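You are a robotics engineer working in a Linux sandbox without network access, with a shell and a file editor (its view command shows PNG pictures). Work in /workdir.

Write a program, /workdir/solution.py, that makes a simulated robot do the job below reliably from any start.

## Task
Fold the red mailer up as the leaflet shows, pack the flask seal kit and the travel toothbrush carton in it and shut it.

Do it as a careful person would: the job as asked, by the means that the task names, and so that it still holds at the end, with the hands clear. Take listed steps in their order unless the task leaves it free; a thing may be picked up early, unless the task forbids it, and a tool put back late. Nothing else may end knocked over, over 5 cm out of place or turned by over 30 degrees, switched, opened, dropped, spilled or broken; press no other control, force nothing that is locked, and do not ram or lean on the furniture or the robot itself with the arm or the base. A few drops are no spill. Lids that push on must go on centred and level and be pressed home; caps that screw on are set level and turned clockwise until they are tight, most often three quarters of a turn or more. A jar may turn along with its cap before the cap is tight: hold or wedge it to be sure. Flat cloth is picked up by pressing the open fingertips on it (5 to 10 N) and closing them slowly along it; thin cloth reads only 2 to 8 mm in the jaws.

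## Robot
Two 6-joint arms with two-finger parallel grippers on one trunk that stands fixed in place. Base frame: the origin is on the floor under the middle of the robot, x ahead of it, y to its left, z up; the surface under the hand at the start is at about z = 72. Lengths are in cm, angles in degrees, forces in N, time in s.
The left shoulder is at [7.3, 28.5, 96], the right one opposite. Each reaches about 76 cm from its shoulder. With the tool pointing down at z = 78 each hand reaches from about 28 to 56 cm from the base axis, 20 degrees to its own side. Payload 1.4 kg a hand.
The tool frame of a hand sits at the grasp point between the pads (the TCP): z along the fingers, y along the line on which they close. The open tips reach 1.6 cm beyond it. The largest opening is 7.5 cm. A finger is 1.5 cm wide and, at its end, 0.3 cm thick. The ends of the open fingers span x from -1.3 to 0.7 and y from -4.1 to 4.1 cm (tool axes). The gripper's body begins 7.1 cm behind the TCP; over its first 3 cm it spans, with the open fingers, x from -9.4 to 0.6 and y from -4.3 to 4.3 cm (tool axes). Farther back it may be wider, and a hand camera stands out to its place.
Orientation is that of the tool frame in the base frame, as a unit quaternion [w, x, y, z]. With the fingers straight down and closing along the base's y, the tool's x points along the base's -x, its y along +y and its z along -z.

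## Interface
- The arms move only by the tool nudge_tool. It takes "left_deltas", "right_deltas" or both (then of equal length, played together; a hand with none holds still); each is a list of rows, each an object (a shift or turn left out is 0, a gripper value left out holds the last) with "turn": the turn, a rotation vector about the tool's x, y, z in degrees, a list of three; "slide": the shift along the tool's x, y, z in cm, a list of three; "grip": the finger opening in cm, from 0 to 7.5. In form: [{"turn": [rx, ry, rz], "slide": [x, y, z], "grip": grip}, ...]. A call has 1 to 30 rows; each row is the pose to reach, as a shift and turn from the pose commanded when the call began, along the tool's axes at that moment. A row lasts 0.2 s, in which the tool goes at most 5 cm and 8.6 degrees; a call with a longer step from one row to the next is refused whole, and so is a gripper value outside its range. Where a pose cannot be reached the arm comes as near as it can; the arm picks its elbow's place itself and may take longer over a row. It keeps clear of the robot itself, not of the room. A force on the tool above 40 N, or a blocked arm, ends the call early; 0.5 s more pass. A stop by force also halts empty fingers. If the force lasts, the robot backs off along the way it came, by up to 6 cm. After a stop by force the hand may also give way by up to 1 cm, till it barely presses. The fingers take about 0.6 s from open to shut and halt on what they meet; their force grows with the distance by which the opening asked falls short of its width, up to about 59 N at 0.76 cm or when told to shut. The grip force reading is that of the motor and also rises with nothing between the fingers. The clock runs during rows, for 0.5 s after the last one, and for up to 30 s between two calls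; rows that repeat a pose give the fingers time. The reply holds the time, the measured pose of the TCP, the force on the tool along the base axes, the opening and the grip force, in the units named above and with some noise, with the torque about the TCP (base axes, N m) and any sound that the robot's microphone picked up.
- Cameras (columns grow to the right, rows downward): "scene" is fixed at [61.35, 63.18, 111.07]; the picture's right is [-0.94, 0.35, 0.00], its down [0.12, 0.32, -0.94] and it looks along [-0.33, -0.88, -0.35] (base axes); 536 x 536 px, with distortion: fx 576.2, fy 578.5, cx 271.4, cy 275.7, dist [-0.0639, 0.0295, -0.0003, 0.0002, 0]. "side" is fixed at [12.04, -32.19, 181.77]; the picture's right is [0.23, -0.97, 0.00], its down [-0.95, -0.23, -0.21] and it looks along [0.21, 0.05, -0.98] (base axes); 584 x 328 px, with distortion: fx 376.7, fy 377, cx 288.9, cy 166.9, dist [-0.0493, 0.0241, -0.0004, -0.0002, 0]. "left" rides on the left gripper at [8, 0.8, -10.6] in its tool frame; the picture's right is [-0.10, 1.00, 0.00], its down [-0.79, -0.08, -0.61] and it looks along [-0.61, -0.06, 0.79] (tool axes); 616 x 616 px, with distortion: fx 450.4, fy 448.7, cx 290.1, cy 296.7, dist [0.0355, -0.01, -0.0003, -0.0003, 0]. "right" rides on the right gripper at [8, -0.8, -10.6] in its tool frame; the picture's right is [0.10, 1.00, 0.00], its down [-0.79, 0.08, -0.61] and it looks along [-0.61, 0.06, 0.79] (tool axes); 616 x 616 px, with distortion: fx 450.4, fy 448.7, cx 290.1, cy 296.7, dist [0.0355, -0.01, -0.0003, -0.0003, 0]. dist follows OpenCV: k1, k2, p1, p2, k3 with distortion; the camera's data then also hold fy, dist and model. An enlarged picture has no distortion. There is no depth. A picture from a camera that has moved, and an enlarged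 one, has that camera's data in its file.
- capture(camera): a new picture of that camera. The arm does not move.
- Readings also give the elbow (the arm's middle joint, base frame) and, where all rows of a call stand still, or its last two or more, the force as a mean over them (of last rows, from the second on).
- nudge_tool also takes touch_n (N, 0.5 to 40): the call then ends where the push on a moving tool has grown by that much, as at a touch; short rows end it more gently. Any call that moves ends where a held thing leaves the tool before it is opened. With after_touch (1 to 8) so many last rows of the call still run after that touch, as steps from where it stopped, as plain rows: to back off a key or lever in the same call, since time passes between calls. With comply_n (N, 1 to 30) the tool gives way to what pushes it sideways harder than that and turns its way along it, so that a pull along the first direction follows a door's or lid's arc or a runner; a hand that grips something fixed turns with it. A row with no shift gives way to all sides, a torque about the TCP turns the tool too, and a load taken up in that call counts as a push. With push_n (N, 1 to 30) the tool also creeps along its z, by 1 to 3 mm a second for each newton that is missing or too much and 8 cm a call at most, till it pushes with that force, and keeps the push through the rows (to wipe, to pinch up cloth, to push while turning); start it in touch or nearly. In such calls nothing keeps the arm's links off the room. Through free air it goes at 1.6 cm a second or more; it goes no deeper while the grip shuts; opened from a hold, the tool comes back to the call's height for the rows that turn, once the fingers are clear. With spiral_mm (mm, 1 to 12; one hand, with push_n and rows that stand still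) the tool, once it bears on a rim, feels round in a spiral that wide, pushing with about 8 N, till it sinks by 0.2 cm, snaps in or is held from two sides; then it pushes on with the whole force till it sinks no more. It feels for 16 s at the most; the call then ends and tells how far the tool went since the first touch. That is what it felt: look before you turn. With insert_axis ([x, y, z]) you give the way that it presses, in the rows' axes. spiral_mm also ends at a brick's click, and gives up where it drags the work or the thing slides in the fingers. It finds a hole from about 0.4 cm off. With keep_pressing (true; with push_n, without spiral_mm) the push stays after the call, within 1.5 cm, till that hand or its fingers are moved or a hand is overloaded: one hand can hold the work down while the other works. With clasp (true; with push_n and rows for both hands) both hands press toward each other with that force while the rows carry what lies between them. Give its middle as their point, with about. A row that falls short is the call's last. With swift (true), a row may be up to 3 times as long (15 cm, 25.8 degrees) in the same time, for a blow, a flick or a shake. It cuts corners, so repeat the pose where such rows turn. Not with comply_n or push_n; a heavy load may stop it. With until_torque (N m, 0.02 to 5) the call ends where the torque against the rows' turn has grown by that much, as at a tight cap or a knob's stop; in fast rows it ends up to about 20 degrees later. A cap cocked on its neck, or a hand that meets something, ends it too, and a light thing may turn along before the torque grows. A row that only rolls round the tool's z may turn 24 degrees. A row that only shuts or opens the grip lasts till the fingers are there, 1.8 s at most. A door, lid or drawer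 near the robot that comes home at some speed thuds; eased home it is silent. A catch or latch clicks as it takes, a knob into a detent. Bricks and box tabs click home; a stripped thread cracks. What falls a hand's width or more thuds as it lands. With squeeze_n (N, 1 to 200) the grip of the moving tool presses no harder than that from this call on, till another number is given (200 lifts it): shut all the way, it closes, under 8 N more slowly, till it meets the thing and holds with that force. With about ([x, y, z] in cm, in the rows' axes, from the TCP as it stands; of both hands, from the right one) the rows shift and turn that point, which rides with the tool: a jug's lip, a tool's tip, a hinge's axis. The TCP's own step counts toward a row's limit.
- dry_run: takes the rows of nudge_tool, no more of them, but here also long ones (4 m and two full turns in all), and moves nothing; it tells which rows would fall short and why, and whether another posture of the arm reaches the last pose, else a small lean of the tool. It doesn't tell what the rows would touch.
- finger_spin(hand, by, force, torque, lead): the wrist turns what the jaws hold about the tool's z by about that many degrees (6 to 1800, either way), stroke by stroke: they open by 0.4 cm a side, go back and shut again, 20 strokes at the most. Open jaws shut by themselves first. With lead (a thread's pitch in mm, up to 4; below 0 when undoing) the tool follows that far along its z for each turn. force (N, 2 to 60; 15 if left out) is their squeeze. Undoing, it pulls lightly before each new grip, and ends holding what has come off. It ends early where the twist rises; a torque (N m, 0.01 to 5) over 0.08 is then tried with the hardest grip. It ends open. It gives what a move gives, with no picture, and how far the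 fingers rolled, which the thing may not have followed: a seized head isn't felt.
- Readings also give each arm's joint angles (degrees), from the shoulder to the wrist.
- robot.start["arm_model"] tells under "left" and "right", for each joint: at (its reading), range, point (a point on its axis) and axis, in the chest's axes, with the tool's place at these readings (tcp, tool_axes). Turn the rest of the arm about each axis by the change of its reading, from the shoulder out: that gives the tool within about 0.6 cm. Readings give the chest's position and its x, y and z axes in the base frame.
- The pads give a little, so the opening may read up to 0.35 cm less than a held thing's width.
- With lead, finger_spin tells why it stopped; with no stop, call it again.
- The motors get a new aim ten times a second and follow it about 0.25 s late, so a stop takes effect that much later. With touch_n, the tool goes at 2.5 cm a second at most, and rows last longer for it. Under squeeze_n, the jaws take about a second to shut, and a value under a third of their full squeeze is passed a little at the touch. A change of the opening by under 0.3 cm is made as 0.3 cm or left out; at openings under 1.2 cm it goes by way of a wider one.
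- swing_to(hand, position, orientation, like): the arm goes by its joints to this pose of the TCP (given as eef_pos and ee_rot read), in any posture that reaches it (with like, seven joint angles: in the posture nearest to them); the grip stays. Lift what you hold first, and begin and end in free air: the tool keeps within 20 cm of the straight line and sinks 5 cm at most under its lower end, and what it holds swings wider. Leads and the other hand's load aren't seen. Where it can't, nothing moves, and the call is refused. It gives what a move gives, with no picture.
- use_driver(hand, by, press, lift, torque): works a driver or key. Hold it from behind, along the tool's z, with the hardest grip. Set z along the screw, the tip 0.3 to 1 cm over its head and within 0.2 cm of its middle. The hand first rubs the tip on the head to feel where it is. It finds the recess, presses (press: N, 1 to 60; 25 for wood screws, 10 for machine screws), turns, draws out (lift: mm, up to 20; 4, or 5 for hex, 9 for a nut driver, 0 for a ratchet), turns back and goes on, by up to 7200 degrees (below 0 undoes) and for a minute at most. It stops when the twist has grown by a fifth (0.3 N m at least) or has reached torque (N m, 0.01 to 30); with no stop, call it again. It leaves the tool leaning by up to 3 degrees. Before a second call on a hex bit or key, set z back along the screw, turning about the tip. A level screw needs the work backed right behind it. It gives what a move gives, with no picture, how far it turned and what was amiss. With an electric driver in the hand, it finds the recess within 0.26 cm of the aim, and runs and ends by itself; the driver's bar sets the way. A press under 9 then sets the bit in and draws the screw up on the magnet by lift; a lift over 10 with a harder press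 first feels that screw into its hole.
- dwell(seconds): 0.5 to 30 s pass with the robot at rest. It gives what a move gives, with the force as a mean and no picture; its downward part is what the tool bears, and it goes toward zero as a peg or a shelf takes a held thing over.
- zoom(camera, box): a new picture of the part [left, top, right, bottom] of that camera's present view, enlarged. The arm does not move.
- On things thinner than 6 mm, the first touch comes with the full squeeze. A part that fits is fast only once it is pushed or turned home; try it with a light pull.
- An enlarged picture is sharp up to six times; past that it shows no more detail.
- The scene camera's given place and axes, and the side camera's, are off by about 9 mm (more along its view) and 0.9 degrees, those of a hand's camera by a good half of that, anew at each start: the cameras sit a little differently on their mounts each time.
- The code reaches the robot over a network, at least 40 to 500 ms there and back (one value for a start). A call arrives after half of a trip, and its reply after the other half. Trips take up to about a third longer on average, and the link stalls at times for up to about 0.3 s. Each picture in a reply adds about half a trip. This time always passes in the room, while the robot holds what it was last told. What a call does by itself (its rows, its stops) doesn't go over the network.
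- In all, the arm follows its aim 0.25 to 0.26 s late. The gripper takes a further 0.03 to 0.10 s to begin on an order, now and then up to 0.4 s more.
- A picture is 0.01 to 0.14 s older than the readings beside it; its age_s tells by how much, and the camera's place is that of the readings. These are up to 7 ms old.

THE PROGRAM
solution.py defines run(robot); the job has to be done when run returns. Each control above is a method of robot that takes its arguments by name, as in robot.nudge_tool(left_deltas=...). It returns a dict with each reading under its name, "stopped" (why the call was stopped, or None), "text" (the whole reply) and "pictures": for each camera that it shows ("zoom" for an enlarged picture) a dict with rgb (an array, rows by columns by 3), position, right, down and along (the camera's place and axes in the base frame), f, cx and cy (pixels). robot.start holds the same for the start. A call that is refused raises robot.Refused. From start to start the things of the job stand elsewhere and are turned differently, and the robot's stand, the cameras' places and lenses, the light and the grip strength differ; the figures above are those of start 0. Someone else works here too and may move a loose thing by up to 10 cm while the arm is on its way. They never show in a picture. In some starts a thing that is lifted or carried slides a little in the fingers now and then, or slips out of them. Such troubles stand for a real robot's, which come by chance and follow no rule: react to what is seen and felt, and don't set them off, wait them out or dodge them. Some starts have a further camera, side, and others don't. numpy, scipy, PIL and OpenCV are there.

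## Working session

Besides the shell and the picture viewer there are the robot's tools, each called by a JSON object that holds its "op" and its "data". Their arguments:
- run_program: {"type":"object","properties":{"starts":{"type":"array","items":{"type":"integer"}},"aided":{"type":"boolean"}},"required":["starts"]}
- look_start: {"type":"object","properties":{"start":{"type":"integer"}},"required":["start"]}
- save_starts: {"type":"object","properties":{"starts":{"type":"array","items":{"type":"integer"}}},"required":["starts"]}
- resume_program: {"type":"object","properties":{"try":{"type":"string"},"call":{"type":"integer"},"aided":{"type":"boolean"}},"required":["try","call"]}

Start 0 reads:
t: 0.0
left_eef_pos: [27.41, 1.22, 97.4]
left_ee_rot: [0.005, 0.001, 1.0, -0.002]
left_wrist_force: [-0.2, 0.2, 0.1]
left_moment: [-0.03, 0.0, 0.0]
left_grip_width: 7.5
left_finger_force: 0.1
left_joint angles: [48.2, 25.2, 0.0, 74.9, 79.3, 90.3, 48.1]
left_elbow: [14.8, 20.1, 119.91]
right_eef_pos: [32.09, -28.24, 97.27]
right_ee_rot: [0.001, 0.0, 1.0, 0.002]
right_wrist_force: [0.5, -0.4, -0.2]
right_moment: [0.02, -0.05, -0.03]
right_grip_width: 7.5
right_finger_force: 0.0
right_joint angles: [3.2, 7.2, 0.0, 98.6, 74.1, 89.8, 3.2]
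right_elbow: [11.31, -29.7, 122.2]
chest position: [0.02, 0.0, 95.98]
chest axes: [[1.0, 0.0, 0.0], [0.0, 1.0, 0.0], [0.0, 0.0, 1.0]]
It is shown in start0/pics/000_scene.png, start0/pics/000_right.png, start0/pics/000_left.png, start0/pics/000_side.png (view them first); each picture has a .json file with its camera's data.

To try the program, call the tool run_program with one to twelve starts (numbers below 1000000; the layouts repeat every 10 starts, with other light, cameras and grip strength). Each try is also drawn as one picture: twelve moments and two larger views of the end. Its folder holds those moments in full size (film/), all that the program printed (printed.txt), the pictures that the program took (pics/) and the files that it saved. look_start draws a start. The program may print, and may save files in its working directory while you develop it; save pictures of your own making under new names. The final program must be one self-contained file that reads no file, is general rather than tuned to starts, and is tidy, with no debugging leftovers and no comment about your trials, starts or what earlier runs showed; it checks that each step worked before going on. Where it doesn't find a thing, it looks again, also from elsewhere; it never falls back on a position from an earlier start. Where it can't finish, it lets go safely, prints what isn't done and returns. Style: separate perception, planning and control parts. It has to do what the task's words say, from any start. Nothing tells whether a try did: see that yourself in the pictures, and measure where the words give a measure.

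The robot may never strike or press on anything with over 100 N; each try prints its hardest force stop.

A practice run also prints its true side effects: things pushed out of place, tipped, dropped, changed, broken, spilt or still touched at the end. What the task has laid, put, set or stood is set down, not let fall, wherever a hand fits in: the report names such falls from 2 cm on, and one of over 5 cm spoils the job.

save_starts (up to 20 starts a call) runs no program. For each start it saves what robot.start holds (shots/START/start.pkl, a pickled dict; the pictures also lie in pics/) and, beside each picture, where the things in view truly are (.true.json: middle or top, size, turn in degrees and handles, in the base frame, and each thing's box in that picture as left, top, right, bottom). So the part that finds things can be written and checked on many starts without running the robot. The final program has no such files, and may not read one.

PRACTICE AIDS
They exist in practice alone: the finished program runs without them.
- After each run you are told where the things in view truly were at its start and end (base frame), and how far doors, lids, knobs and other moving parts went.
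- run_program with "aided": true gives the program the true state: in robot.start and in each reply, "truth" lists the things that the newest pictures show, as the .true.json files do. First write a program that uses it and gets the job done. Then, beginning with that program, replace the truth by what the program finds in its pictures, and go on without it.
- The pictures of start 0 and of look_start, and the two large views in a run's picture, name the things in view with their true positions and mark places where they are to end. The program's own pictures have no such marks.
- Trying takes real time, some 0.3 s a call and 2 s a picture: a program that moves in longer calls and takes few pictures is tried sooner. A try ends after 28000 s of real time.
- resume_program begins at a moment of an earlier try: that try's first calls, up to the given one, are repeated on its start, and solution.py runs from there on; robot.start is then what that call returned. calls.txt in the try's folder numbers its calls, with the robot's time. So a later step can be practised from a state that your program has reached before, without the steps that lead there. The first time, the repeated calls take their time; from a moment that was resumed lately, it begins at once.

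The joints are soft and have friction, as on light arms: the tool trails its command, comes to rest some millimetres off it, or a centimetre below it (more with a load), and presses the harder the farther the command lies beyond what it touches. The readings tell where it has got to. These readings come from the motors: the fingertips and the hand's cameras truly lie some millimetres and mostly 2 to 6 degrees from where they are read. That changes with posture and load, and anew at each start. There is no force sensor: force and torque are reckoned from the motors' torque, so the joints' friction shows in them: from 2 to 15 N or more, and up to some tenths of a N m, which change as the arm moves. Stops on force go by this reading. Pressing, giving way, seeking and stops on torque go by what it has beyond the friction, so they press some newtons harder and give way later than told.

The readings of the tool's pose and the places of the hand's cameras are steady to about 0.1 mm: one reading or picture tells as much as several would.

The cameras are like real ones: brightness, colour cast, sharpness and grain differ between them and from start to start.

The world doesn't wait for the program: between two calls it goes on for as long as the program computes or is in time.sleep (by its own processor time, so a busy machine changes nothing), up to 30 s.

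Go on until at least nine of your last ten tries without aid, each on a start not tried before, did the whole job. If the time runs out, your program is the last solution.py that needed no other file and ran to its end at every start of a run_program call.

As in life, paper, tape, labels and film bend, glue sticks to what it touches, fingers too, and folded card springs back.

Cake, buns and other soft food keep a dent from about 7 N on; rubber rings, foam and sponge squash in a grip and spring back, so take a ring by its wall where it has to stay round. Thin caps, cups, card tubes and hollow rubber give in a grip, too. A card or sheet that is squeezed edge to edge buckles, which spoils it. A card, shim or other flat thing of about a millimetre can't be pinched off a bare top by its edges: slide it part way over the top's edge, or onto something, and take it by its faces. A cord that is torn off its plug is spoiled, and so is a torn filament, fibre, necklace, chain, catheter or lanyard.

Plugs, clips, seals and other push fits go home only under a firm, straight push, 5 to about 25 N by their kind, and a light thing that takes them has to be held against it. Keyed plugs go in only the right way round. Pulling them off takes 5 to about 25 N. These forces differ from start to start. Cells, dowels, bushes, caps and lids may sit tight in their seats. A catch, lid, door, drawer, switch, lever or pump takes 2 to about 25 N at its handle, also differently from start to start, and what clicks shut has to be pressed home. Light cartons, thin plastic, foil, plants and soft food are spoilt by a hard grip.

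```bash
cd /workdir; ls -laR . | head -50; cat start0/pics/*.json; nproc; free -g; python3 -V; pip list 2>/dev/null
```

```text
.:
total 16
drwxr-xr-x  4 agent agent 4096 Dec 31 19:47 .
drwxr-xr-x 22 root  root  4096 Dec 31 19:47 ..
drwxr-xr-x  2 agent agent 4096 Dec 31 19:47 pics
drwxr-xr-x  3 agent agent 4096 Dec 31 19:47 start0

./pics:
total 8
drwxr-xr-x 2 agent agent 4096 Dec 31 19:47 .
drwxr-xr-x 4 agent agent 4096 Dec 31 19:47 ..

./start0:
total 12
drwxr-xr-x 3 agent agent 4096 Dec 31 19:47 .
drwxr-xr-x 4 agent agent 4096 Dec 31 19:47 ..
drwxr-xr-x 2 agent agent 4096 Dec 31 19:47 pics

./start0/pics:
total 1528
drwxr-xr-x 2 agent agent   4096 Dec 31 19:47 .
drwxr-xr-x 3 agent agent   4096 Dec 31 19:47 ..
-rw-r--r-- 1 agent agent    273 Jan  1  1970 000_left.json
-rw-r--r-- 1 agent agent 419141 Jan  1  1970 000_left.png
-rw-r--r-- 1 agent agent    274 Jan  1  1970 000_right.json
-rw-r--r-- 1 agent agent 420664 Jan  1  1970 000_right.png
-rw-r--r-- 1 agent agent    275 Jan  1  1970 000_scene.json
-rw-r--r-- 1 agent agent 425581 Jan  1  1970 000_scene.png
-rw-r--r-- 1 agent agent    276 Jan  1  1970 000_side.json
-rw-r--r-- 1 agent agent 269647 Jan  1  1970 000_side.png
{"position": [19.36, 2.11, 107.89], "right": [0.0996, 0.995, -0.0048], "down": [0.7804, -0.0751, 0.6207], "along": [0.6172, -0.0656, -0.784], "f": 450.4, "cx": 290.1, "cy": 296.7, "fy": 448.7, "dist": [0.0355, -0.01, -0.0003, -0.0003, 0], "model": "radial", "age_s": 0.023}{"position": [24.2, -28.97, 107.82], "right": [-0.0967, 0.9953, 0.0024], "down": [0.7859, 0.0749, 0.6139], "along": [0.6108, 0.0612, -0.7894], "f": 450.4, "cx": 290.1, "cy": 296.7, "fy": 448.7, "dist": [0.0355, -0.01, -0.0003, -0.0003, 0], "model": "radial", "age_s": 0.022}{"position": [61.35, 63.18, 111.07], "right": [-0.9374, 0.3484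, 0.0], "down": [0.1204, 0.3238, -0.9384], "along": [-0.3269, -0.8796, -0.3455], "f": 576.2, "cx": 271.4, "cy": 275.7, "fy": 578.5, "dist": [-0.0639, 0.0295, -0.0003, 0.0002, 0], "model": "radial", "age_s": 0.017}{"position": [12.04, -32.19, 181.77], "right": [0.233, -0.9725, 0.0], "down": [-0.9502, -0.2277, -0.2127], "along": [0.2069, 0.0496, -0.9771], "f": 376.7, "cx": 288.9, "cy": 166.9, "fy": 377.0, "dist": [-0.0493, 0.0241, -0.0004, -0.0002, 0], "model": "radial", "age_s": 0.036}2
               total        used        free      shared  buff/cache   available
Mem:               3           0           3           0           0           3
Swap:              0           0           0
Python 3.13.15
```

View /workdir/start0/pics/000_scene.png

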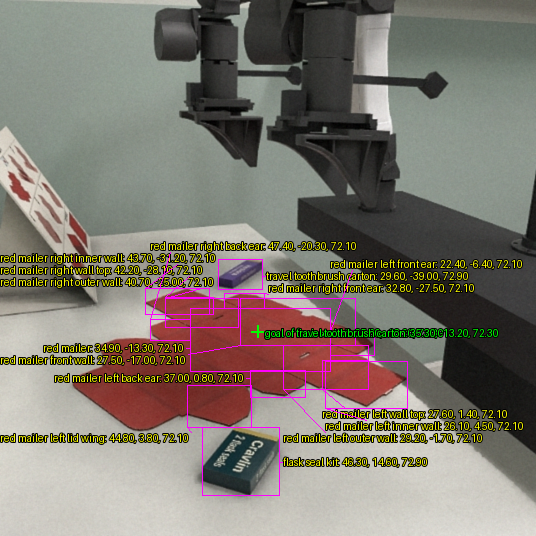

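View /workdir/start0/pics/000_right.png

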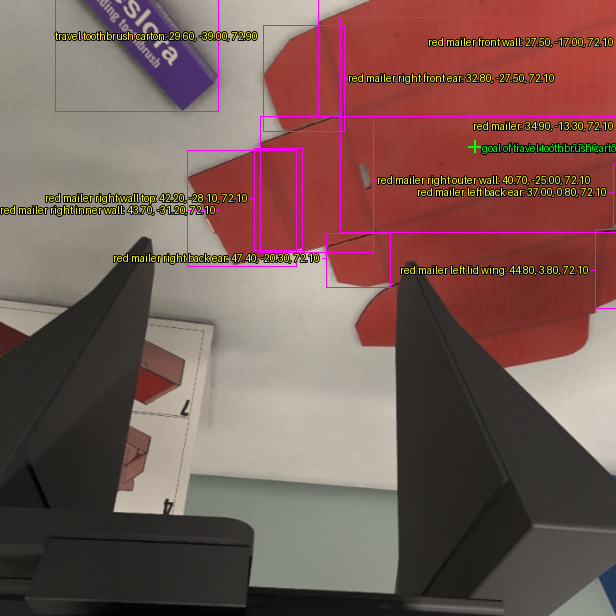

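View /workdir/start0/pics/000_left.png

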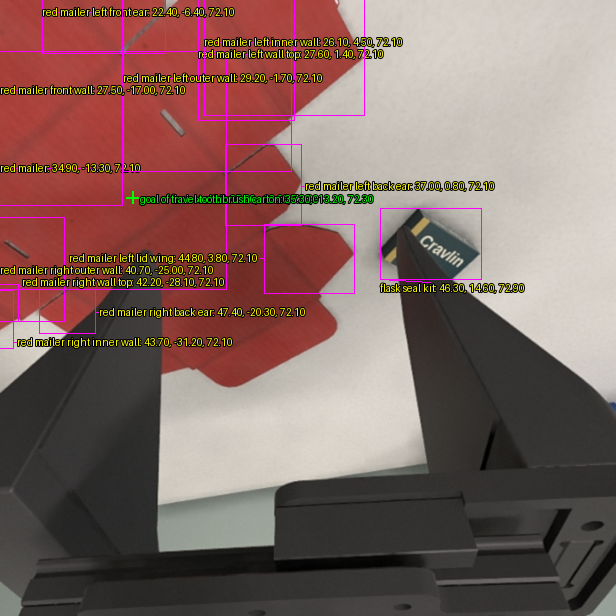

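View /workdir/start0/pics/000_side.png

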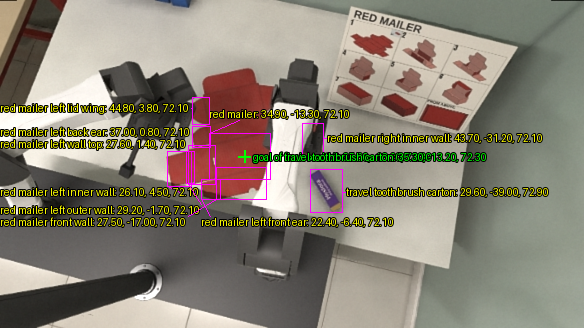

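{"op": "save_starts", "data": {"starts": [0,1,2,3,4,5,6,7,8,9,10,11,12,13,14,15,16,17,18,19]}}

```text
shots/0: start.pkl, pics/000_scene.true.json, pics/000_right.true.json, pics/000_left.true.json, pics/000_side.true.json
shots/1: start.pkl, pics/000_scene.true.json, pics/000_right.true.json, pics/000_left.true.json, pics/000_side.true.json
shots/2: start.pkl, pics/000_scene.true.json, pics/000_right.true.json, pics/000_left.true.json, pics/000_side.true.json
shots/3: start.pkl, pics/000_scene.true.json, pics/000_right.true.json, pics/000_left.true.json, pics/000_side.true.json
shots/4: start.pkl, pics/000_scene.true.json, pics/000_right.true.json, pics/000_left.true.json, pics/000_side.true.json
shots/5: start.pkl, pics/000_scene.true.json, pics/000_right.true.json, pics/000_left.true.json, pics/000_side.true.json
shots/6: start.pkl, pics/000_scene.true.json, pics/000_right.true.json, pics/000_left.true.json, pics/000_side.true.json
shots/7: start.pkl, pics/000_scene.true.json, pics/000_right.true.json, pics/000_left.true.json, pics/000_side.true.json
shots/8: start.pkl, pics/000_scene.true.json, pics/000_right.true.json, pics/000_left.true.json, pics/000_side.true.json
shots/9: start.pkl, pics/000_scene.true.json, pics/000_right.true.json, pics/000_left.true.json, pics/000_side.true.json
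shots/10: start.pkl, pics/000_scene.true.json, pics/000_right.true.json, pics/000_left.true.json, pics/000_side.true.json
shots/11: start.pkl, pics/000_scene.true.json, pics/000_right.true.json, pics/000_left.true.json, pics/000_side.true.json
shots/12: start.pkl, pics/000_scene.true.json, pics/000_right.true.json, pics/000_left.true.json, pics/000_side.true.json
shots/13: start.pkl, pics/000_scene.true.json, pics/000_right.true.json, pics/000_left.true.json, pics/000_side.true.json
shots/14: start.pkl, pics/000_scene.true.json, pics/000_right.true.json, pics/000_left.true.json, pics/000_side.true.json
shots/15: start.pkl, pics/000_scene.true.json, pics/000_right.true.json, pics/000_left.true.json, pics/000_side.true.json
shots/16: start.pkl, pics/000_scene.true.json, pics/000_right.true.json, pics/000_left.true.json, pics/000_side.true.json
shots/17: start.pkl, pics/000_scene.true.json, pics/000_right.true.json, pics/000_left.true.json, pics/000_side.true.json
shots/18: start.pkl, pics/000_scene.true.json, pics/000_right.true.json, pics/000_left.true.json, pics/000_side.true.json
shots/19: start.pkl, pics/000_scene.true.json, pics/000_right.true.json, pics/000_left.true.json, pics/000_side.true.json
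```

```bash
cd /workdir; ls; python3 -c "
import numpy, scipy, cv2, PIL
print(numpy.__version__, scipy.__version__, cv2.__version__, PIL.__version__)
try:
    import matplotlib; print('mpl')
except Exception as e: print(e)
try:
    import mujoco; print('mj')
except Exception as e: print(e)
"
```

```text
pics
shots
start0
2.3.5 1.16.1 4.12.0 12.3.0
No module named 'matplotlib'
mj
```

```bash
cd /workdir; ls -R shots/0; cat shots/0/pics/000_scene.true.json; echo; python3 -c "
import pickle
s=pickle.load(open('shots/0/start.pkl','rb'))
for k,v in s.items():
    if k!='pictures': print(k, repr(v))
for k,v in s['pictures'].items(): print(k,{a:(b if a!='rgb' else b.shape) for a,b in v.items()})
"
```

```text
shots/0:
pics
start.pkl

shots/0/pics:
000_left.json
000_left.png
000_left.true.json
000_right.json
000_right.png
000_right.true.json
000_scene.json
000_scene.png
000_scene.true.json
000_side.json
000_side.png
000_side.true.json
{"time_s": 0.0, "things": [{"name": "red mailer", "centre": [34.9, -13.3, 72.1], "size": [19.6, 10.3, 0.3], "yaw": -64.0, "tilt": 0, "foot_top_z": [72.0, 72.3], "box": [190, 308, 330, 371]}, {"name": "flask seal kit", "centre": [46.3, 14.6, 72.9], "size": [7.5, 5.2, 1.8], "yaw": 47.0, "tilt": 0, "foot_top_z": [72.0, 73.8], "box": [202, 427, 279, 495]}, {"name": "red mailer inside", "top": [35.3, -13.2, 72.3], "size": [15.2, 7.6], "yaw": -64.0}, {"name": "travel toothbrush carton", "centre": [29.6, -39.0, 72.9], "size": [12.5, 3.2, 1.8], "yaw": 44.0, "tilt": 0, "foot_top_z": [72.0, 73.8], "box": [218, 259, 262, 289]}, {"name": "red mailer left wall top", "centre": [27.6, 1.4, 72.1], "moves": "turns", "axis": [0.9, 0.44, 0.0], "pivot": [27.8, 1.1, 72.1], "now": -0.0, "shut_open": [90.0, 0.0], "box": [322, 360, 368, 389]}, {"name": "red mailer left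 inner wall", "centre": [26.1, 4.5, 72.1], "handles": [[25.1, 6.6, 72.1]], "moves": "turns", "axis": [0.9, 0.44, 0.0], "pivot": [27.5, 1.7, 72.1], "now": -0.0, "shut_open": [90.0, 0.0], "box": [325, 361, 407, 408]}, {"name": "red mailer left outer wall", "centre": [29.2, -1.7, 72.1], "moves": "turns", "axis": [0.9, 0.44, 0.0], "pivot": [30.6, -4.5, 72.1], "now": -0.0, "shut_open": [90.0, 0.0], "box": [283, 345, 368, 389]}, {"name": "red mailer right front ear", "centre": [32.8, -27.5, 72.1], "handles": [[33.9, -28.8, 72.1]], "moves": "turns", "axis": [-0.9, -0.44, 0.0], "pivot": [31.6, -25.6, 72.1], "now": -0.0, "shut_open": [90.0, 0.0], "box": [224, 293, 264, 308]}, {"name": "red mailer left back ear", "centre": [37.0, 0.8, 72.1], "handles": [[35.9, 2.2, 72.1]], "moves": "turns", "axis": [0.9, 0.44, 0.0], "pivot": [38.2, -1.1, 72.1], "now": 0.0, "shut_open": [90.0, 0.0], "box": [250, 370, 305, 397]}, {"name": "red mailer left front ear", "centre": [22.4, -6.4, 72.1], "handles": [[22.0, -4.7, 72.1]], "moves": "turns", "axis": [0.9, 0.44, 0.0], "pivot": [23.2, -8.5, 72.1], "now": -0.0, "shut_open": [90.0, 0.0], "box": [330, 331, 374, 355]}, {"name": "red mailer right outer wall", "centre": [40.7, -25.0, 72.1], "moves": "turns", "axis": [-0.9, -0.44, 0.0], "pivot": [39.3, -22.2, 72.1], "now": -0.0, "shut_open": [90.0, 0.0], "box": [165, 298, 238, 327]}, {"name": "red mailer right wall top", "centre": [42.2, -28.1, 72.1], "moves": "turns", "axis": [-0.9, -0.44, 0.0], "pivot": [42.1, -27.8, 72.1], "now": -0.0, "shut_open": [90.0, 0.0], "box": [165, 297, 213, 314]}, {"name": "red mailer right inner wall", "centre": [43.7, -31.2, 72.1], "handles": [[44.7, -33.3, 72.1]], "moves": "turns", "axis": [-0.9, -0.44, 0.0], "pivot": [42.4, -28.4, 72.1], "now": -0.0, "shut_open": [90.0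, 0.0], "box": [145, 288, 209, 314]}, {"name": "red mailer front wall", "centre": [27.5, -17.0, 72.1], "moves": "turns", "axis": [-0.44, 0.9, 0.0], "pivot": [30.3, -15.6, 72.1], "now": 0.0, "shut_open": [90.0, 0.0], "box": [240, 298, 355, 345]}, {"name": "red mailer left lid wing", "centre": [44.8, 3.8, 72.1], "handles": [[44.6, 6.3, 72.1]], "moves": "turns", "axis": [0.9, 0.44, 0.0], "pivot": [45.7, 1.7, 72.1], "now": 0.0, "shut_open": [90.0, 0.0], "box": [187, 385, 251, 427]}, {"name": "red mailer right back ear", "centre": [47.4, -20.3, 72.1], "handles": [[47.8, -21.9, 72.1]], "moves": "turns", "axis": [-0.9, -0.44, 0.0], "pivot": [46.6, -18.1, 72.1], "now": 0.0, "shut_open": [90.0, 0.0], "box": [150, 319, 190, 340]}]}
stopped None
text 't: 0.0\nleft_eef_pos: [27.41, 1.22, 97.4]\nleft_ee_rot: [0.005, 0.001, 1.0, -0.002]\nleft_wrist_force: [-0.2, 0.2, 0.1]\nleft_moment: [-0.03, 0.0, 0.0]\nleft_grip_width: 7.5\nleft_finger_force: 0.1\nleft_joint angles: [48.2, 25.2, 0.0, 74.9, 79.3, 90.3, 48.1]\nleft_elbow: [14.8, 20.1, 119.91]\nright_eef_pos: [32.09, -28.24, 97.27]\nright_ee_rot: [0.001, 0.0, 1.0, 0.002]\nright_wrist_force: [0.5, -0.4, -0.2]\nright_moment: [0.02, -0.05, -0.03]\nright_grip_width: 7.5\nright_finger_force: 0.0\nright_joint angles: [3.2, 7.2, 0.0, 98.6, 74.1, 89.8, 3.2]\nright_elbow: [11.31, -29.7, 122.2]\nchest position: [0.02, 0.0, 95.98]\nchest axes: [[1.0, 0.0, 0.0], [0.0, 1.0, 0.0], [0.0, 0.0, 1.0]]'
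t 0.0
left_eef_pos [27.41, 1.22, 97.4]
left_ee_rot [0.005, 0.001, 1.0, -0.002]
left_wrist_force [-0.2, 0.2, 0.1]
left_moment [-0.03, 0.0, 0.0]
left_grip_width 7.5
left_finger_force 0.1
left_joint angles [48.2, 25.2, 0.0, 74.9, 79.3, 90.3, 48.1]
left_elbow [14.8, 20.1, 119.91]
right_eef_pos [32.09, -28.24, 97.27]
right_ee_rot [0.001, 0.0, 1.0, 0.002]
right_wrist_force [0.5, -0.4, -0.2]
right_moment [0.02, -0.05, -0.03]
right_grip_width 7.5
right_finger_force 0.0
right_joint angles [3.2, 7.2, 0.0, 98.6, 74.1, 89.8, 3.2]
right_elbow [11.31, -29.7, 122.2]
chest position [0.02, 0.0, 95.98]
chest axes [[1.0, 0.0, 0.0], [0.0, 1.0, 0.0], [0.0, 0.0, 1.0]]
arm_model {'left': {'at': [48.22, 25.25, 0.0, 74.94, 79.27, 90.26, 48.11], 'range': [[-148.0, 173.0], [-88.0, 118.0], [0.0, 0.0], [2.0, 175.0], [-88.0, 88.0], [2.0, 178.0], [-118.0, 118.0]], 'point': [[6.0, 30.0, -4.09], [7.33, 28.51, 0.0], [7.33, 28.51, 0.0], [14.83, 20.11, 23.88], [31.61, 1.34, 25.45], [34.29, -1.66, 18.09], [31.69, 1.27, 14.52]], 'axis': [[0.0, 0.0, -1.0], [0.7457, 0.6662, 0.0], [0.0, 0.0, 0.0], [0.7457, 0.6662, 0.0], [0.7457, 0.6662, 0.0], [0.6662, -0.7457, 0.0095], [-0.0098, 0.004, 0.9999]], 'slides': [False, False, False, False, False, False, False], 'tcp': [27.42, 1.23, 1.38], 'tool_axes': [[-1.0, 0.002, -0.0098], [0.002, 1.0, -0.004], [0.0098, -0.004, -0.9999]]}, 'right': {'at': [3.19, 7.15, 0.0, 98.65, 74.09, 89.76, 3.22], 'range': [[-148.0, 173.0], [-88.0, 118.0], [0.0, 0.0], [2.0, 175.0], [-88.0, 88.0], [2.0, 178.0], [-118.0, 118.0]], 'point': [[6.0, -30.0, -4.09], [8.0, -29.89, 0.0], [8.0, -29.89, 0.0], [11.28, -29.7, 26.19], [36.45, -28.3, 25.3], [40.41, -28.08, 17.9], [36.47, -28.29, 14.37]], 'axis': [[0.0, 0.0, 1.0], [-0.0556, 0.9985, 0.0], [0.0, 0.0, 0.0], [-0.0556, 0.9985, 0.0], [-0.0556, 0.9985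, 0.0], [-0.9985, -0.0556, -0.0018], [0.0016, 0.0042, -1.0]], 'slides': [False, False, False, False, False, False, False], 'tcp': [32.09, -28.23, 1.26], 'tool_axes': [[-1.0, 0.0005, -0.0016], [0.0005, 1.0, 0.0042], [0.0016, 0.0042, -1.0]]}}
scene {'position': array([ 61.35,  63.18, 111.07]), 'right': array([-0.9374,  0.3484,  0.    ]), 'down': array([ 0.1204,  0.3238, -0.9384]), 'along': array([-0.3269, -0.8796, -0.3455]), 'f': 576.2, 'cx': 271.4, 'cy': 275.7, 'fy': 578.5, 'dist': array([-0.0639,  0.0295, -0.0003,  0.0002,  0.    ]), 'model': 'radial', 'age_s': 0.017, 'rgb': (536, 536, 3)}
right {'position': array([ 24.2 , -28.97, 107.82]), 'right': array([-0.0967,  0.9953,  0.0024]), 'down': array([0.7859, 0.0749, 0.6139]), 'along': array([ 0.6108,  0.0612, -0.7894]), 'f': 450.4, 'cx': 290.1, 'cy': 296.7, 'fy': 448.7, 'dist': array([ 0.0355, -0.01  , -0.0003, -0.0003,  0.    ]), 'model': 'radial', 'age_s': 0.022, 'rgb': (616, 616, 3)}
left {'position': array([ 19.36,   2.11, 107.89]), 'right': array([ 0.0996,  0.995 , -0.0048]), 'down': array([ 0.7804, -0.0751,  0.6207]), 'along': array([ 0.6172, -0.0656, -0.784 ]), 'f': 450.4, 'cx': 290.1, 'cy': 296.7, 'fy': 448.7, 'dist': array([ 0.0355, -0.01  , -0.0003, -0.0003,  0.    ]), 'model': 'radial', 'age_s': 0.023, 'rgb': (616, 616, 3)}
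side {'position': array([ 12.04, -32.19, 181.77]), 'right': array([ 0.233 , -0.9725,  0.    ]), 'down': array([-0.9502, -0.2277, -0.2127]), 'along': array([ 0.2069,  0.0496, -0.9771]), 'f': 376.7, 'cx': 288.9, 'cy': 166.9, 'fy': 377.0, 'dist': array([-0.0493,  0.0241, -0.0004, -0.0002,  0.    ]), 'model': 'radial', 'age_s': 0.036, 'rgb': (328, 584, 3)}
```

```bash
cd /workdir; cat > summ.py <<'E'
import json,glob,pickle
for s in range(20):
    T={}
    for f in glob.glob(f'shots/{s}/pics/*.true.json'):
        for t in json.load(open(f))['things']: T[t['name']]=t
    st=pickle.load(open(f'shots/{s}/start.pkl','rb'))
    print('---',s, st['left_eef_pos'],st['right_eef_pos'],st['chest position'],list(st['pictures']), st['pictures']['scene']['position'])
    for n,t in T.items():
        if 'size' in t: print('   ',n,t.get('centre',t.get('top')),t['size'],t.get('yaw'))
    if s==0:
        for n,t in T.items(): print({k:v for k,v in t.items() if k!='box'})
E
python3 summ.py
```

```text
--- 0 [27.41, 1.22, 97.4] [32.09, -28.24, 97.27] [0.02, 0.0, 95.98] ['scene', 'right', 'left', 'side'] [ 61.35  63.18 111.07]
    red mailer [34.9, -13.3, 72.1] [19.6, 10.3, 0.3] -64.0
    flask seal kit [46.3, 14.6, 72.9] [7.5, 5.2, 1.8] 47.0
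    red mailer inside [35.3, -13.2, 72.3] [15.2, 7.6] -64.0
    travel toothbrush carton [29.6, -39.0, 72.9] [12.5, 3.2, 1.8] 44.0
{'name': 'red mailer', 'centre': [34.9, -13.3, 72.1], 'size': [19.6, 10.3, 0.3], 'yaw': -64.0, 'tilt': 0, 'foot_top_z': [72.0, 72.3]}
{'name': 'flask seal kit', 'centre': [46.3, 14.6, 72.9], 'size': [7.5, 5.2, 1.8], 'yaw': 47.0, 'tilt': 0, 'foot_top_z': [72.0, 73.8]}
{'name': 'red mailer inside', 'top': [35.3, -13.2, 72.3], 'size': [15.2, 7.6], 'yaw': -64.0}
{'name': 'travel toothbrush carton', 'centre': [29.6, -39.0, 72.9], 'size': [12.5, 3.2, 1.8], 'yaw': 44.0, 'tilt': 0, 'foot_top_z': [72.0, 73.8]}
{'name': 'red mailer left wall top', 'centre': [27.6, 1.4, 72.1], 'moves': 'turns', 'axis': [0.9, 0.44, 0.0], 'pivot': [27.8, 1.1, 72.1], 'now': -0.0, 'shut_open': [90.0, 0.0]}
{'name': 'red mailer left inner wall', 'centre': [26.1, 4.5, 72.1], 'handles': [[25.1, 6.6, 72.1]], 'moves': 'turns', 'axis': [0.9, 0.44, 0.0], 'pivot': [27.5, 1.7, 72.1], 'now': -0.0, 'shut_open': [90.0, 0.0]}
{'name': 'red mailer left outer wall', 'centre': [29.2, -1.7, 72.1], 'moves': 'turns', 'axis': [0.9, 0.44, 0.0], 'pivot': [30.6, -4.5, 72.1], 'now': -0.0, 'shut_open': [90.0, 0.0]}
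{'name': 'red mailer right front ear', 'centre': [32.8, -27.5, 72.1], 'handles': [[33.9, -28.8, 72.1]], 'moves': 'turns', 'axis': [-0.9, -0.44, 0.0], 'pivot': [31.6, -25.6, 72.1], 'now': -0.0, 'shut_open': [90.0, 0.0]}
{'name': 'red mailer left back ear', 'centre': [37.0, 0.8, 72.1], 'handles': [[35.9, 2.2, 72.1]], 'moves': 'turns', 'axis': [0.9, 0.44, 0.0], 'pivot': [38.2, -1.1, 72.1], 'now': 0.0, 'shut_open': [90.0, 0.0]}
{'name': 'red mailer left front ear', 'centre': [22.4, -6.4, 72.1], 'handles': [[22.0, -4.7, 72.1]], 'moves': 'turns', 'axis': [0.9, 0.44, 0.0], 'pivot': [23.2, -8.5, 72.1], 'now': -0.0, 'shut_open': [90.0, 0.0]}
{'name': 'red mailer right outer wall', 'centre': [40.7, -25.0, 72.1], 'moves': 'turns', 'axis': [-0.9, -0.44, 0.0], 'pivot': [39.3, -22.2, 72.1], 'now': -0.0, 'shut_open': [90.0, 0.0]}
{'name': 'red mailer right wall top', 'centre': [42.2, -28.1, 72.1], 'moves': 'turns', 'axis': [-0.9, -0.44, 0.0], 'pivot': [42.1, -27.8, 72.1], 'now': -0.0, 'shut_open': [90.0, 0.0]}
{'name': 'red mailer right inner wall', 'centre': [43.7, -31.2, 72.1], 'handles': [[44.7, -33.3, 72.1]], 'moves': 'turns', 'axis': [-0.9, -0.44, 0.0], 'pivot': [42.4, -28.4, 72.1], 'now': -0.0, 'shut_open': [90.0, 0.0]}
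{'name': 'red mailer front wall', 'centre': [27.5, -17.0, 72.1], 'moves': 'turns', 'axis': [-0.44, 0.9, 0.0], 'pivot': [30.3, -15.6, 72.1], 'now': 0.0, 'shut_open': [90.0, 0.0]}
{'name': 'red mailer left lid wing', 'centre': [44.8, 3.8, 72.1], 'handles': [[44.6, 6.3, 72.1]], 'moves': 'turns', 'axis': [0.9, 0.44, 0.0], 'pivot': [45.7, 1.7, 72.1], 'now': 0.0, 'shut_open': [90.0, 0.0]}
{'name': 'red mailer right back ear', 'centre': [47.4, -20.3, 72.1], 'handles': [[47.8, -21.9, 72.1]], 'moves': 'turns', 'axis': [-0.9, -0.44, 0.0], 'pivot': [46.6, -18.1, 72.1], 'now': 0.0, 'shut_open': [90.0, 0.0]}
--- 1 [27.28, 2.79, 93.31] [30.5, -25.03, 93.22] [-0.01, 0.0, 95.98] ['scene', 'right', 'left', 'side'] [  8.82  65.82 104.94]
    red mailer [44.7, -8.7, 72.1] [19.6, 10.3, 0.3] -168.0
    flask seal kit [47.6, 17.2, 72.9] [7.5, 5.2, 1.8] -114.0
    red mailer inside [44.8, -9.1, 72.3] [15.2, 7.6] -168.0
    travel toothbrush carton [41.7, -53.1, 72.9] [12.5, 3.2, 1.8] -21.0
--- 2 [26.08, 7.69, 100.81] [30.14, -14.3, 100.88] [0.0, -0.02, 96.0] ['scene', 'right', 'left', 'side'] [-11.94  70.91 111.33]
    red mailer [45.7, -7.1, 72.1] [19.6, 10.3, 0.3] -82.0
    flask seal kit [49.7, 29.4, 72.9] [7.5, 5.2, 1.8] -55.0
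    red mailer inside [46.1, -7.1, 72.3] [15.2, 7.6] -82.0
    travel toothbrush carton [35.4, -37.1, 72.9] [12.5, 3.2, 1.8] -119.0
--- 3 [26.88, 45.7, 98.76] [35.9, -16.53, 93.27] [0.0, -0.0, 96.0] ['scene', 'right', 'left', 'side'] [-14.1  118.49 124.11]
    red mailer [45.6, -2.0, 72.1] [19.6, 10.3, 0.3] -33.0
    flask seal kit [36.4, 27.3, 72.9] [7.5, 5.2, 1.8] 81.0
    red mailer inside [45.8, -1.6, 72.3] [15.2, 7.6] -33.0
    travel toothbrush carton [45.0, -31.4, 72.9] [12.5, 3.2, 1.8] 48.0
--- 4 [28.69, 56.54, 94.26] [35.93, -48.49, 93.19] [-0.0, -0.01, 96.0] ['scene', 'right', 'left', 'side'] [ 46.81 101.78 118.1 ]
    red mailer [45.6, 6.1, 72.1] [19.6, 10.3, 0.3] -102.0
    flask seal kit [56.2, 40.2, 72.9] [7.5, 5.2, 1.8] -168.0
    red mailer inside [46.0, 6.0, 72.3] [15.2, 7.6] -102.0
    travel toothbrush carton [52.6, -21.5, 72.9] [12.5, 3.2, 1.8] -156.0
--- 5 [36.87, 13.95, 93.23] [28.36, -17.8, 100.84] [-0.01, -0.01, 96.0] ['scene', 'right', 'left', 'side'] [ 74.47  65.77 121.07]
    red mailer [37.6, -3.2, 72.1] [19.6, 10.3, 0.3] -121.0
    flask seal kit [39.0, 17.9, 72.9] [7.5, 5.2, 1.8] 44.0
    red mailer inside [37.9, -3.4, 72.3] [15.2, 7.6] -121.0
    travel toothbrush carton [36.4, -32.4, 72.9] [12.5, 3.2, 1.8] -157.0
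--- 6 [26.34, 6.78, 99.29] [29.73, -15.28, 100.47] [0.01, -0.01, 96.01] ['scene', 'right', 'left', 'side'] [  4.23 101.78 125.08]
    red mailer [44.7, -3.1, 72.1] [19.6, 10.3, 0.3] 180.0
    flask seal kit [55.3, 23.2, 72.9] [7.5, 5.2, 1.8] 89.0
    red mailer inside [44.7, -3.5, 72.3] [15.2, 7.6] 180.0
    travel toothbrush carton [39.6, -40.7, 72.9] [12.5, 3.2, 1.8] 108.0
--- 7 [27.4, 1.19, 93.32] [33.35, -30.66, 97.77] [0.02, -0.01, 95.99] ['scene', 'right', 'left', 'side'] [ -1.66  95.57 116.09]
    red mailer [45.8, -12.2, 72.1] [19.6, 10.3, 0.3] -125.0
    flask seal kit [41.7, 11.8, 72.9] [7.5, 5.2, 1.8] -44.0
    red mailer inside [46.2, -12.5, 72.3] [15.2, 7.6] -125.0
    travel toothbrush carton [46.1, -41.4, 72.9] [12.5, 3.2, 1.8] -32.0
--- 8 [30.51, 13.61, 101.58] [26.68, -6.88, 99.4] [0.02, 0.01, 96.0] ['scene', 'right', 'left', 'side'] [  9.41  84.87 111.98]
    red mailer [35.9, 4.6, 72.1] [19.6, 10.3, 0.3] -110.0
    flask seal kit [39.0, 37.0, 72.9] [7.5, 5.2, 1.8] 34.0
    red mailer inside [36.3, 4.4, 72.3] [15.2, 7.6] -110.0
    travel toothbrush carton [41.1, -35.6, 72.9] [12.5, 3.2, 1.8] 34.0
--- 9 [35.78, 22.56, 93.23] [26.86, -5.26, 100.49] [-0.0, -0.01, 96.0] ['scene', 'right', 'left', 'side'] [ 17.28  88.5  124.13]
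    red mailer [48.8, 11.6, 72.1] [19.6, 10.3, 0.3] -146.0
    flask seal kit [43.0, 41.6, 72.9] [7.5, 5.2, 1.8] -86.0
    red mailer inside [49.1, 11.2, 72.3] [15.2, 7.6] -146.0
    travel toothbrush carton [32.1, -31.7, 72.9] [12.5, 3.2, 1.8] 136.0
--- 10 [27.45, 0.95, 97.46] [39.66, -33.31, 93.19] [0.01, -0.01, 96.0] ['scene', 'right', 'left', 'side'] [  1.67  -2.09 147.24]
    red mailer [34.9, -13.3, 72.1] [19.6, 10.3, 0.3] -64.0
    flask seal kit [46.3, 14.6, 72.9] [7.5, 5.2, 1.8] 47.0
    red mailer inside [35.3, -13.2, 72.3] [15.2, 7.6] -64.0
    travel toothbrush carton [29.6, -39.0, 72.9] [12.5, 3.2, 1.8] 44.0
--- 11 [29.82, 40.32, 98.43] [21.25, -51.4, 102.47] [0.0, -0.01, 95.99] ['scene', 'right', 'left', 'side'] [ 74.56 115.05 132.14]
    red mailer [44.7, -8.7, 72.1] [19.6, 10.3, 0.3] -168.0
    flask seal kit [47.6, 17.2, 72.9] [7.5, 5.2, 1.8] -114.0
    red mailer inside [44.8, -9.1, 72.3] [15.2, 7.6] -168.0
    travel toothbrush carton [41.7, -53.1, 72.9] [12.5, 3.2, 1.8] -21.0
--- 12 [28.19, 43.59, 99.13] [30.38, -14.01, 96.03] [0.01, 0.02, 96.02] ['scene', 'right', 'left', 'side'] [ 78.71  86.44 125.84]
    red mailer [45.7, -7.1, 72.1] [19.6, 10.3, 0.3] -82.0
    flask seal kit [49.7, 29.4, 72.9] [7.5, 5.2, 1.8] -55.0
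    red mailer inside [46.1, -7.1, 72.3] [15.2, 7.6] -82.0
    travel toothbrush carton [35.4, -37.1, 72.9] [12.5, 3.2, 1.8] -119.0
--- 13 [37.41, 13.47, 93.23] [31.41, -11.3, 98.61] [0.0, -0.01, 96.01] ['scene', 'right', 'left', 'side'] [ -0.38  76.86 106.65]
    red mailer [45.6, -1.9, 72.1] [19.6, 10.3, 0.3] -33.0
    flask seal kit [36.4, 27.3, 72.9] [7.5, 5.2, 1.8] 81.0
    red mailer inside [45.8, -1.6, 72.3] [15.2, 7.6] -33.0
    travel toothbrush carton [45.0, -31.4, 72.9] [12.5, 3.2, 1.8] 48.0
--- 14 [34.96, 17.93, 95.79] [32.98, -5.85, 93.11] [-0.02, -0.02, 96.01] ['scene', 'right', 'left', 'side'] [ 33.26  93.26 107.95]
    red mailer [45.6, 6.1, 72.1] [19.6, 10.3, 0.3] -102.0
    flask seal kit [56.2, 40.2, 72.9] [7.5, 5.2, 1.8] -168.0
    red mailer inside [46.0, 6.0, 72.3] [15.2, 7.6] -102.0
    travel toothbrush carton [52.6, -21.5, 72.9] [12.5, 3.2, 1.8] -156.0
--- 15 [32.18, 8.82, 93.31] [35.36, -17.82, 93.26] [0.01, 0.01, 95.99] ['scene', 'right', 'left', 'side'] [ 14.39  71.9  107.52]
    red mailer [37.6, -3.2, 72.1] [19.6, 10.3, 0.3] -121.0
    flask seal kit [39.0, 17.9, 72.9] [7.5, 5.2, 1.8] 44.0
    red mailer inside [37.9, -3.4, 72.3] [15.2, 7.6] -121.0
    travel toothbrush carton [36.4, -32.4, 72.9] [12.5, 3.2, 1.8] -157.0
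--- 16 [35.2, 49.42, 93.27] [34.49, -19.23, 93.22] [-0.0, -0.0, 96.0] ['scene', 'right', 'left', 'side'] [ 56.8  127.6  124.19]
    red mailer [44.7, -3.1, 72.1] [19.6, 10.3, 0.3] 180.0
    flask seal kit [55.3, 23.2, 72.9] [7.5, 5.2, 1.8] 89.0
    red mailer inside [44.7, -3.5, 72.3] [15.2, 7.6] 180.0
    travel toothbrush carton [39.6, -40.7, 72.9] [12.5, 3.2, 1.8] 108.0
--- 17 [27.41, 1.36, 97.51] [25.19, -59.3, 93.39] [0.01, -0.0, 96.02] ['scene', 'right', 'left', 'side'] [  9.05  90.85 141.42]
    red mailer [45.8, -12.2, 72.1] [19.6, 10.3, 0.3] -125.0
    flask seal kit [41.7, 11.8, 72.9] [7.5, 5.2, 1.8] -44.0
    red mailer inside [46.2, -12.5, 72.3] [15.2, 7.6] -125.0
    travel toothbrush carton [46.1, -41.4, 72.9] [12.5, 3.2, 1.8] -32.0
--- 18 [30.96, 54.85, 93.23] [31.5, -10.59, 95.45] [-0.02, -0.0, 96.0] ['scene', 'right', 'left', 'side'] [  2.57  91.12 124.17]
    red mailer [35.9, 4.5, 72.1] [19.6, 10.3, 0.3] -110.0
    flask seal kit [39.1, 36.9, 72.9] [7.5, 5.2, 1.8] 34.0
    red mailer inside [36.3, 4.4, 72.3] [15.2, 7.6] -110.0
    travel toothbrush carton [41.0, -35.6, 72.9] [12.5, 3.2, 1.8] 34.0
--- 19 [32.28, 22.7, 97.45] [33.18, -5.52, 93.21] [-0.01, 0.0, 96.0] ['scene', 'right', 'left', 'side'] [  5.27  89.66 106.63]
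    red mailer [48.8, 11.6, 72.1] [19.6, 10.3, 0.3] -146.0
    flask seal kit [43.0, 41.6, 72.9] [7.5, 5.2, 1.8] -86.0
    red mailer inside [49.1, 11.2, 72.3] [15.2, 7.6] -146.0
    travel toothbrush carton [32.1, -31.7, 72.9] [12.5, 3.2, 1.8] 136.0
```

```bash
cd /workdir; cat > mont.py <<'E'
import pickle,cv2,numpy as np
for cam in ['scene','side']:
    ims=[]
    for s in range(10):
        st=pickle.load(open(f'shots/{s}/start.pkl','rb'))
        im=st['pictures'][cam]['rgb'][:,:,::-1] if cam in st['pictures'] else np.zeros((328,584,3),np.uint8)
        h=400 if cam=='scene' else 328
        w=400 if cam=='scene' else 584
        sc=min(w/im.shape[1],h/im.shape[0])
        im=cv2.resize(im,None,fx=sc,fy=sc,interpolation=cv2.INTER_AREA)
        o=np.zeros((h,w,3),np.uint8); o[:im.shape[0],:im.shape[1]]=im[:h,:w]
        cv2.putText(o,str(s),(5,25),0,1,(0,255,255),2)
        ims.append(o)
    n=4 if cam=='scene' else 3
    while len(ims)%n: ims.append(np.zeros_like(ims[0]))
    cv2.imwrite(f'/tmp/m_{cam}.png',np.vstack([np.hstack(ims[i:i+n]) for i in range(0,len(ims),n)]))
E
python3 mont.py
```

```text
(no output)
```

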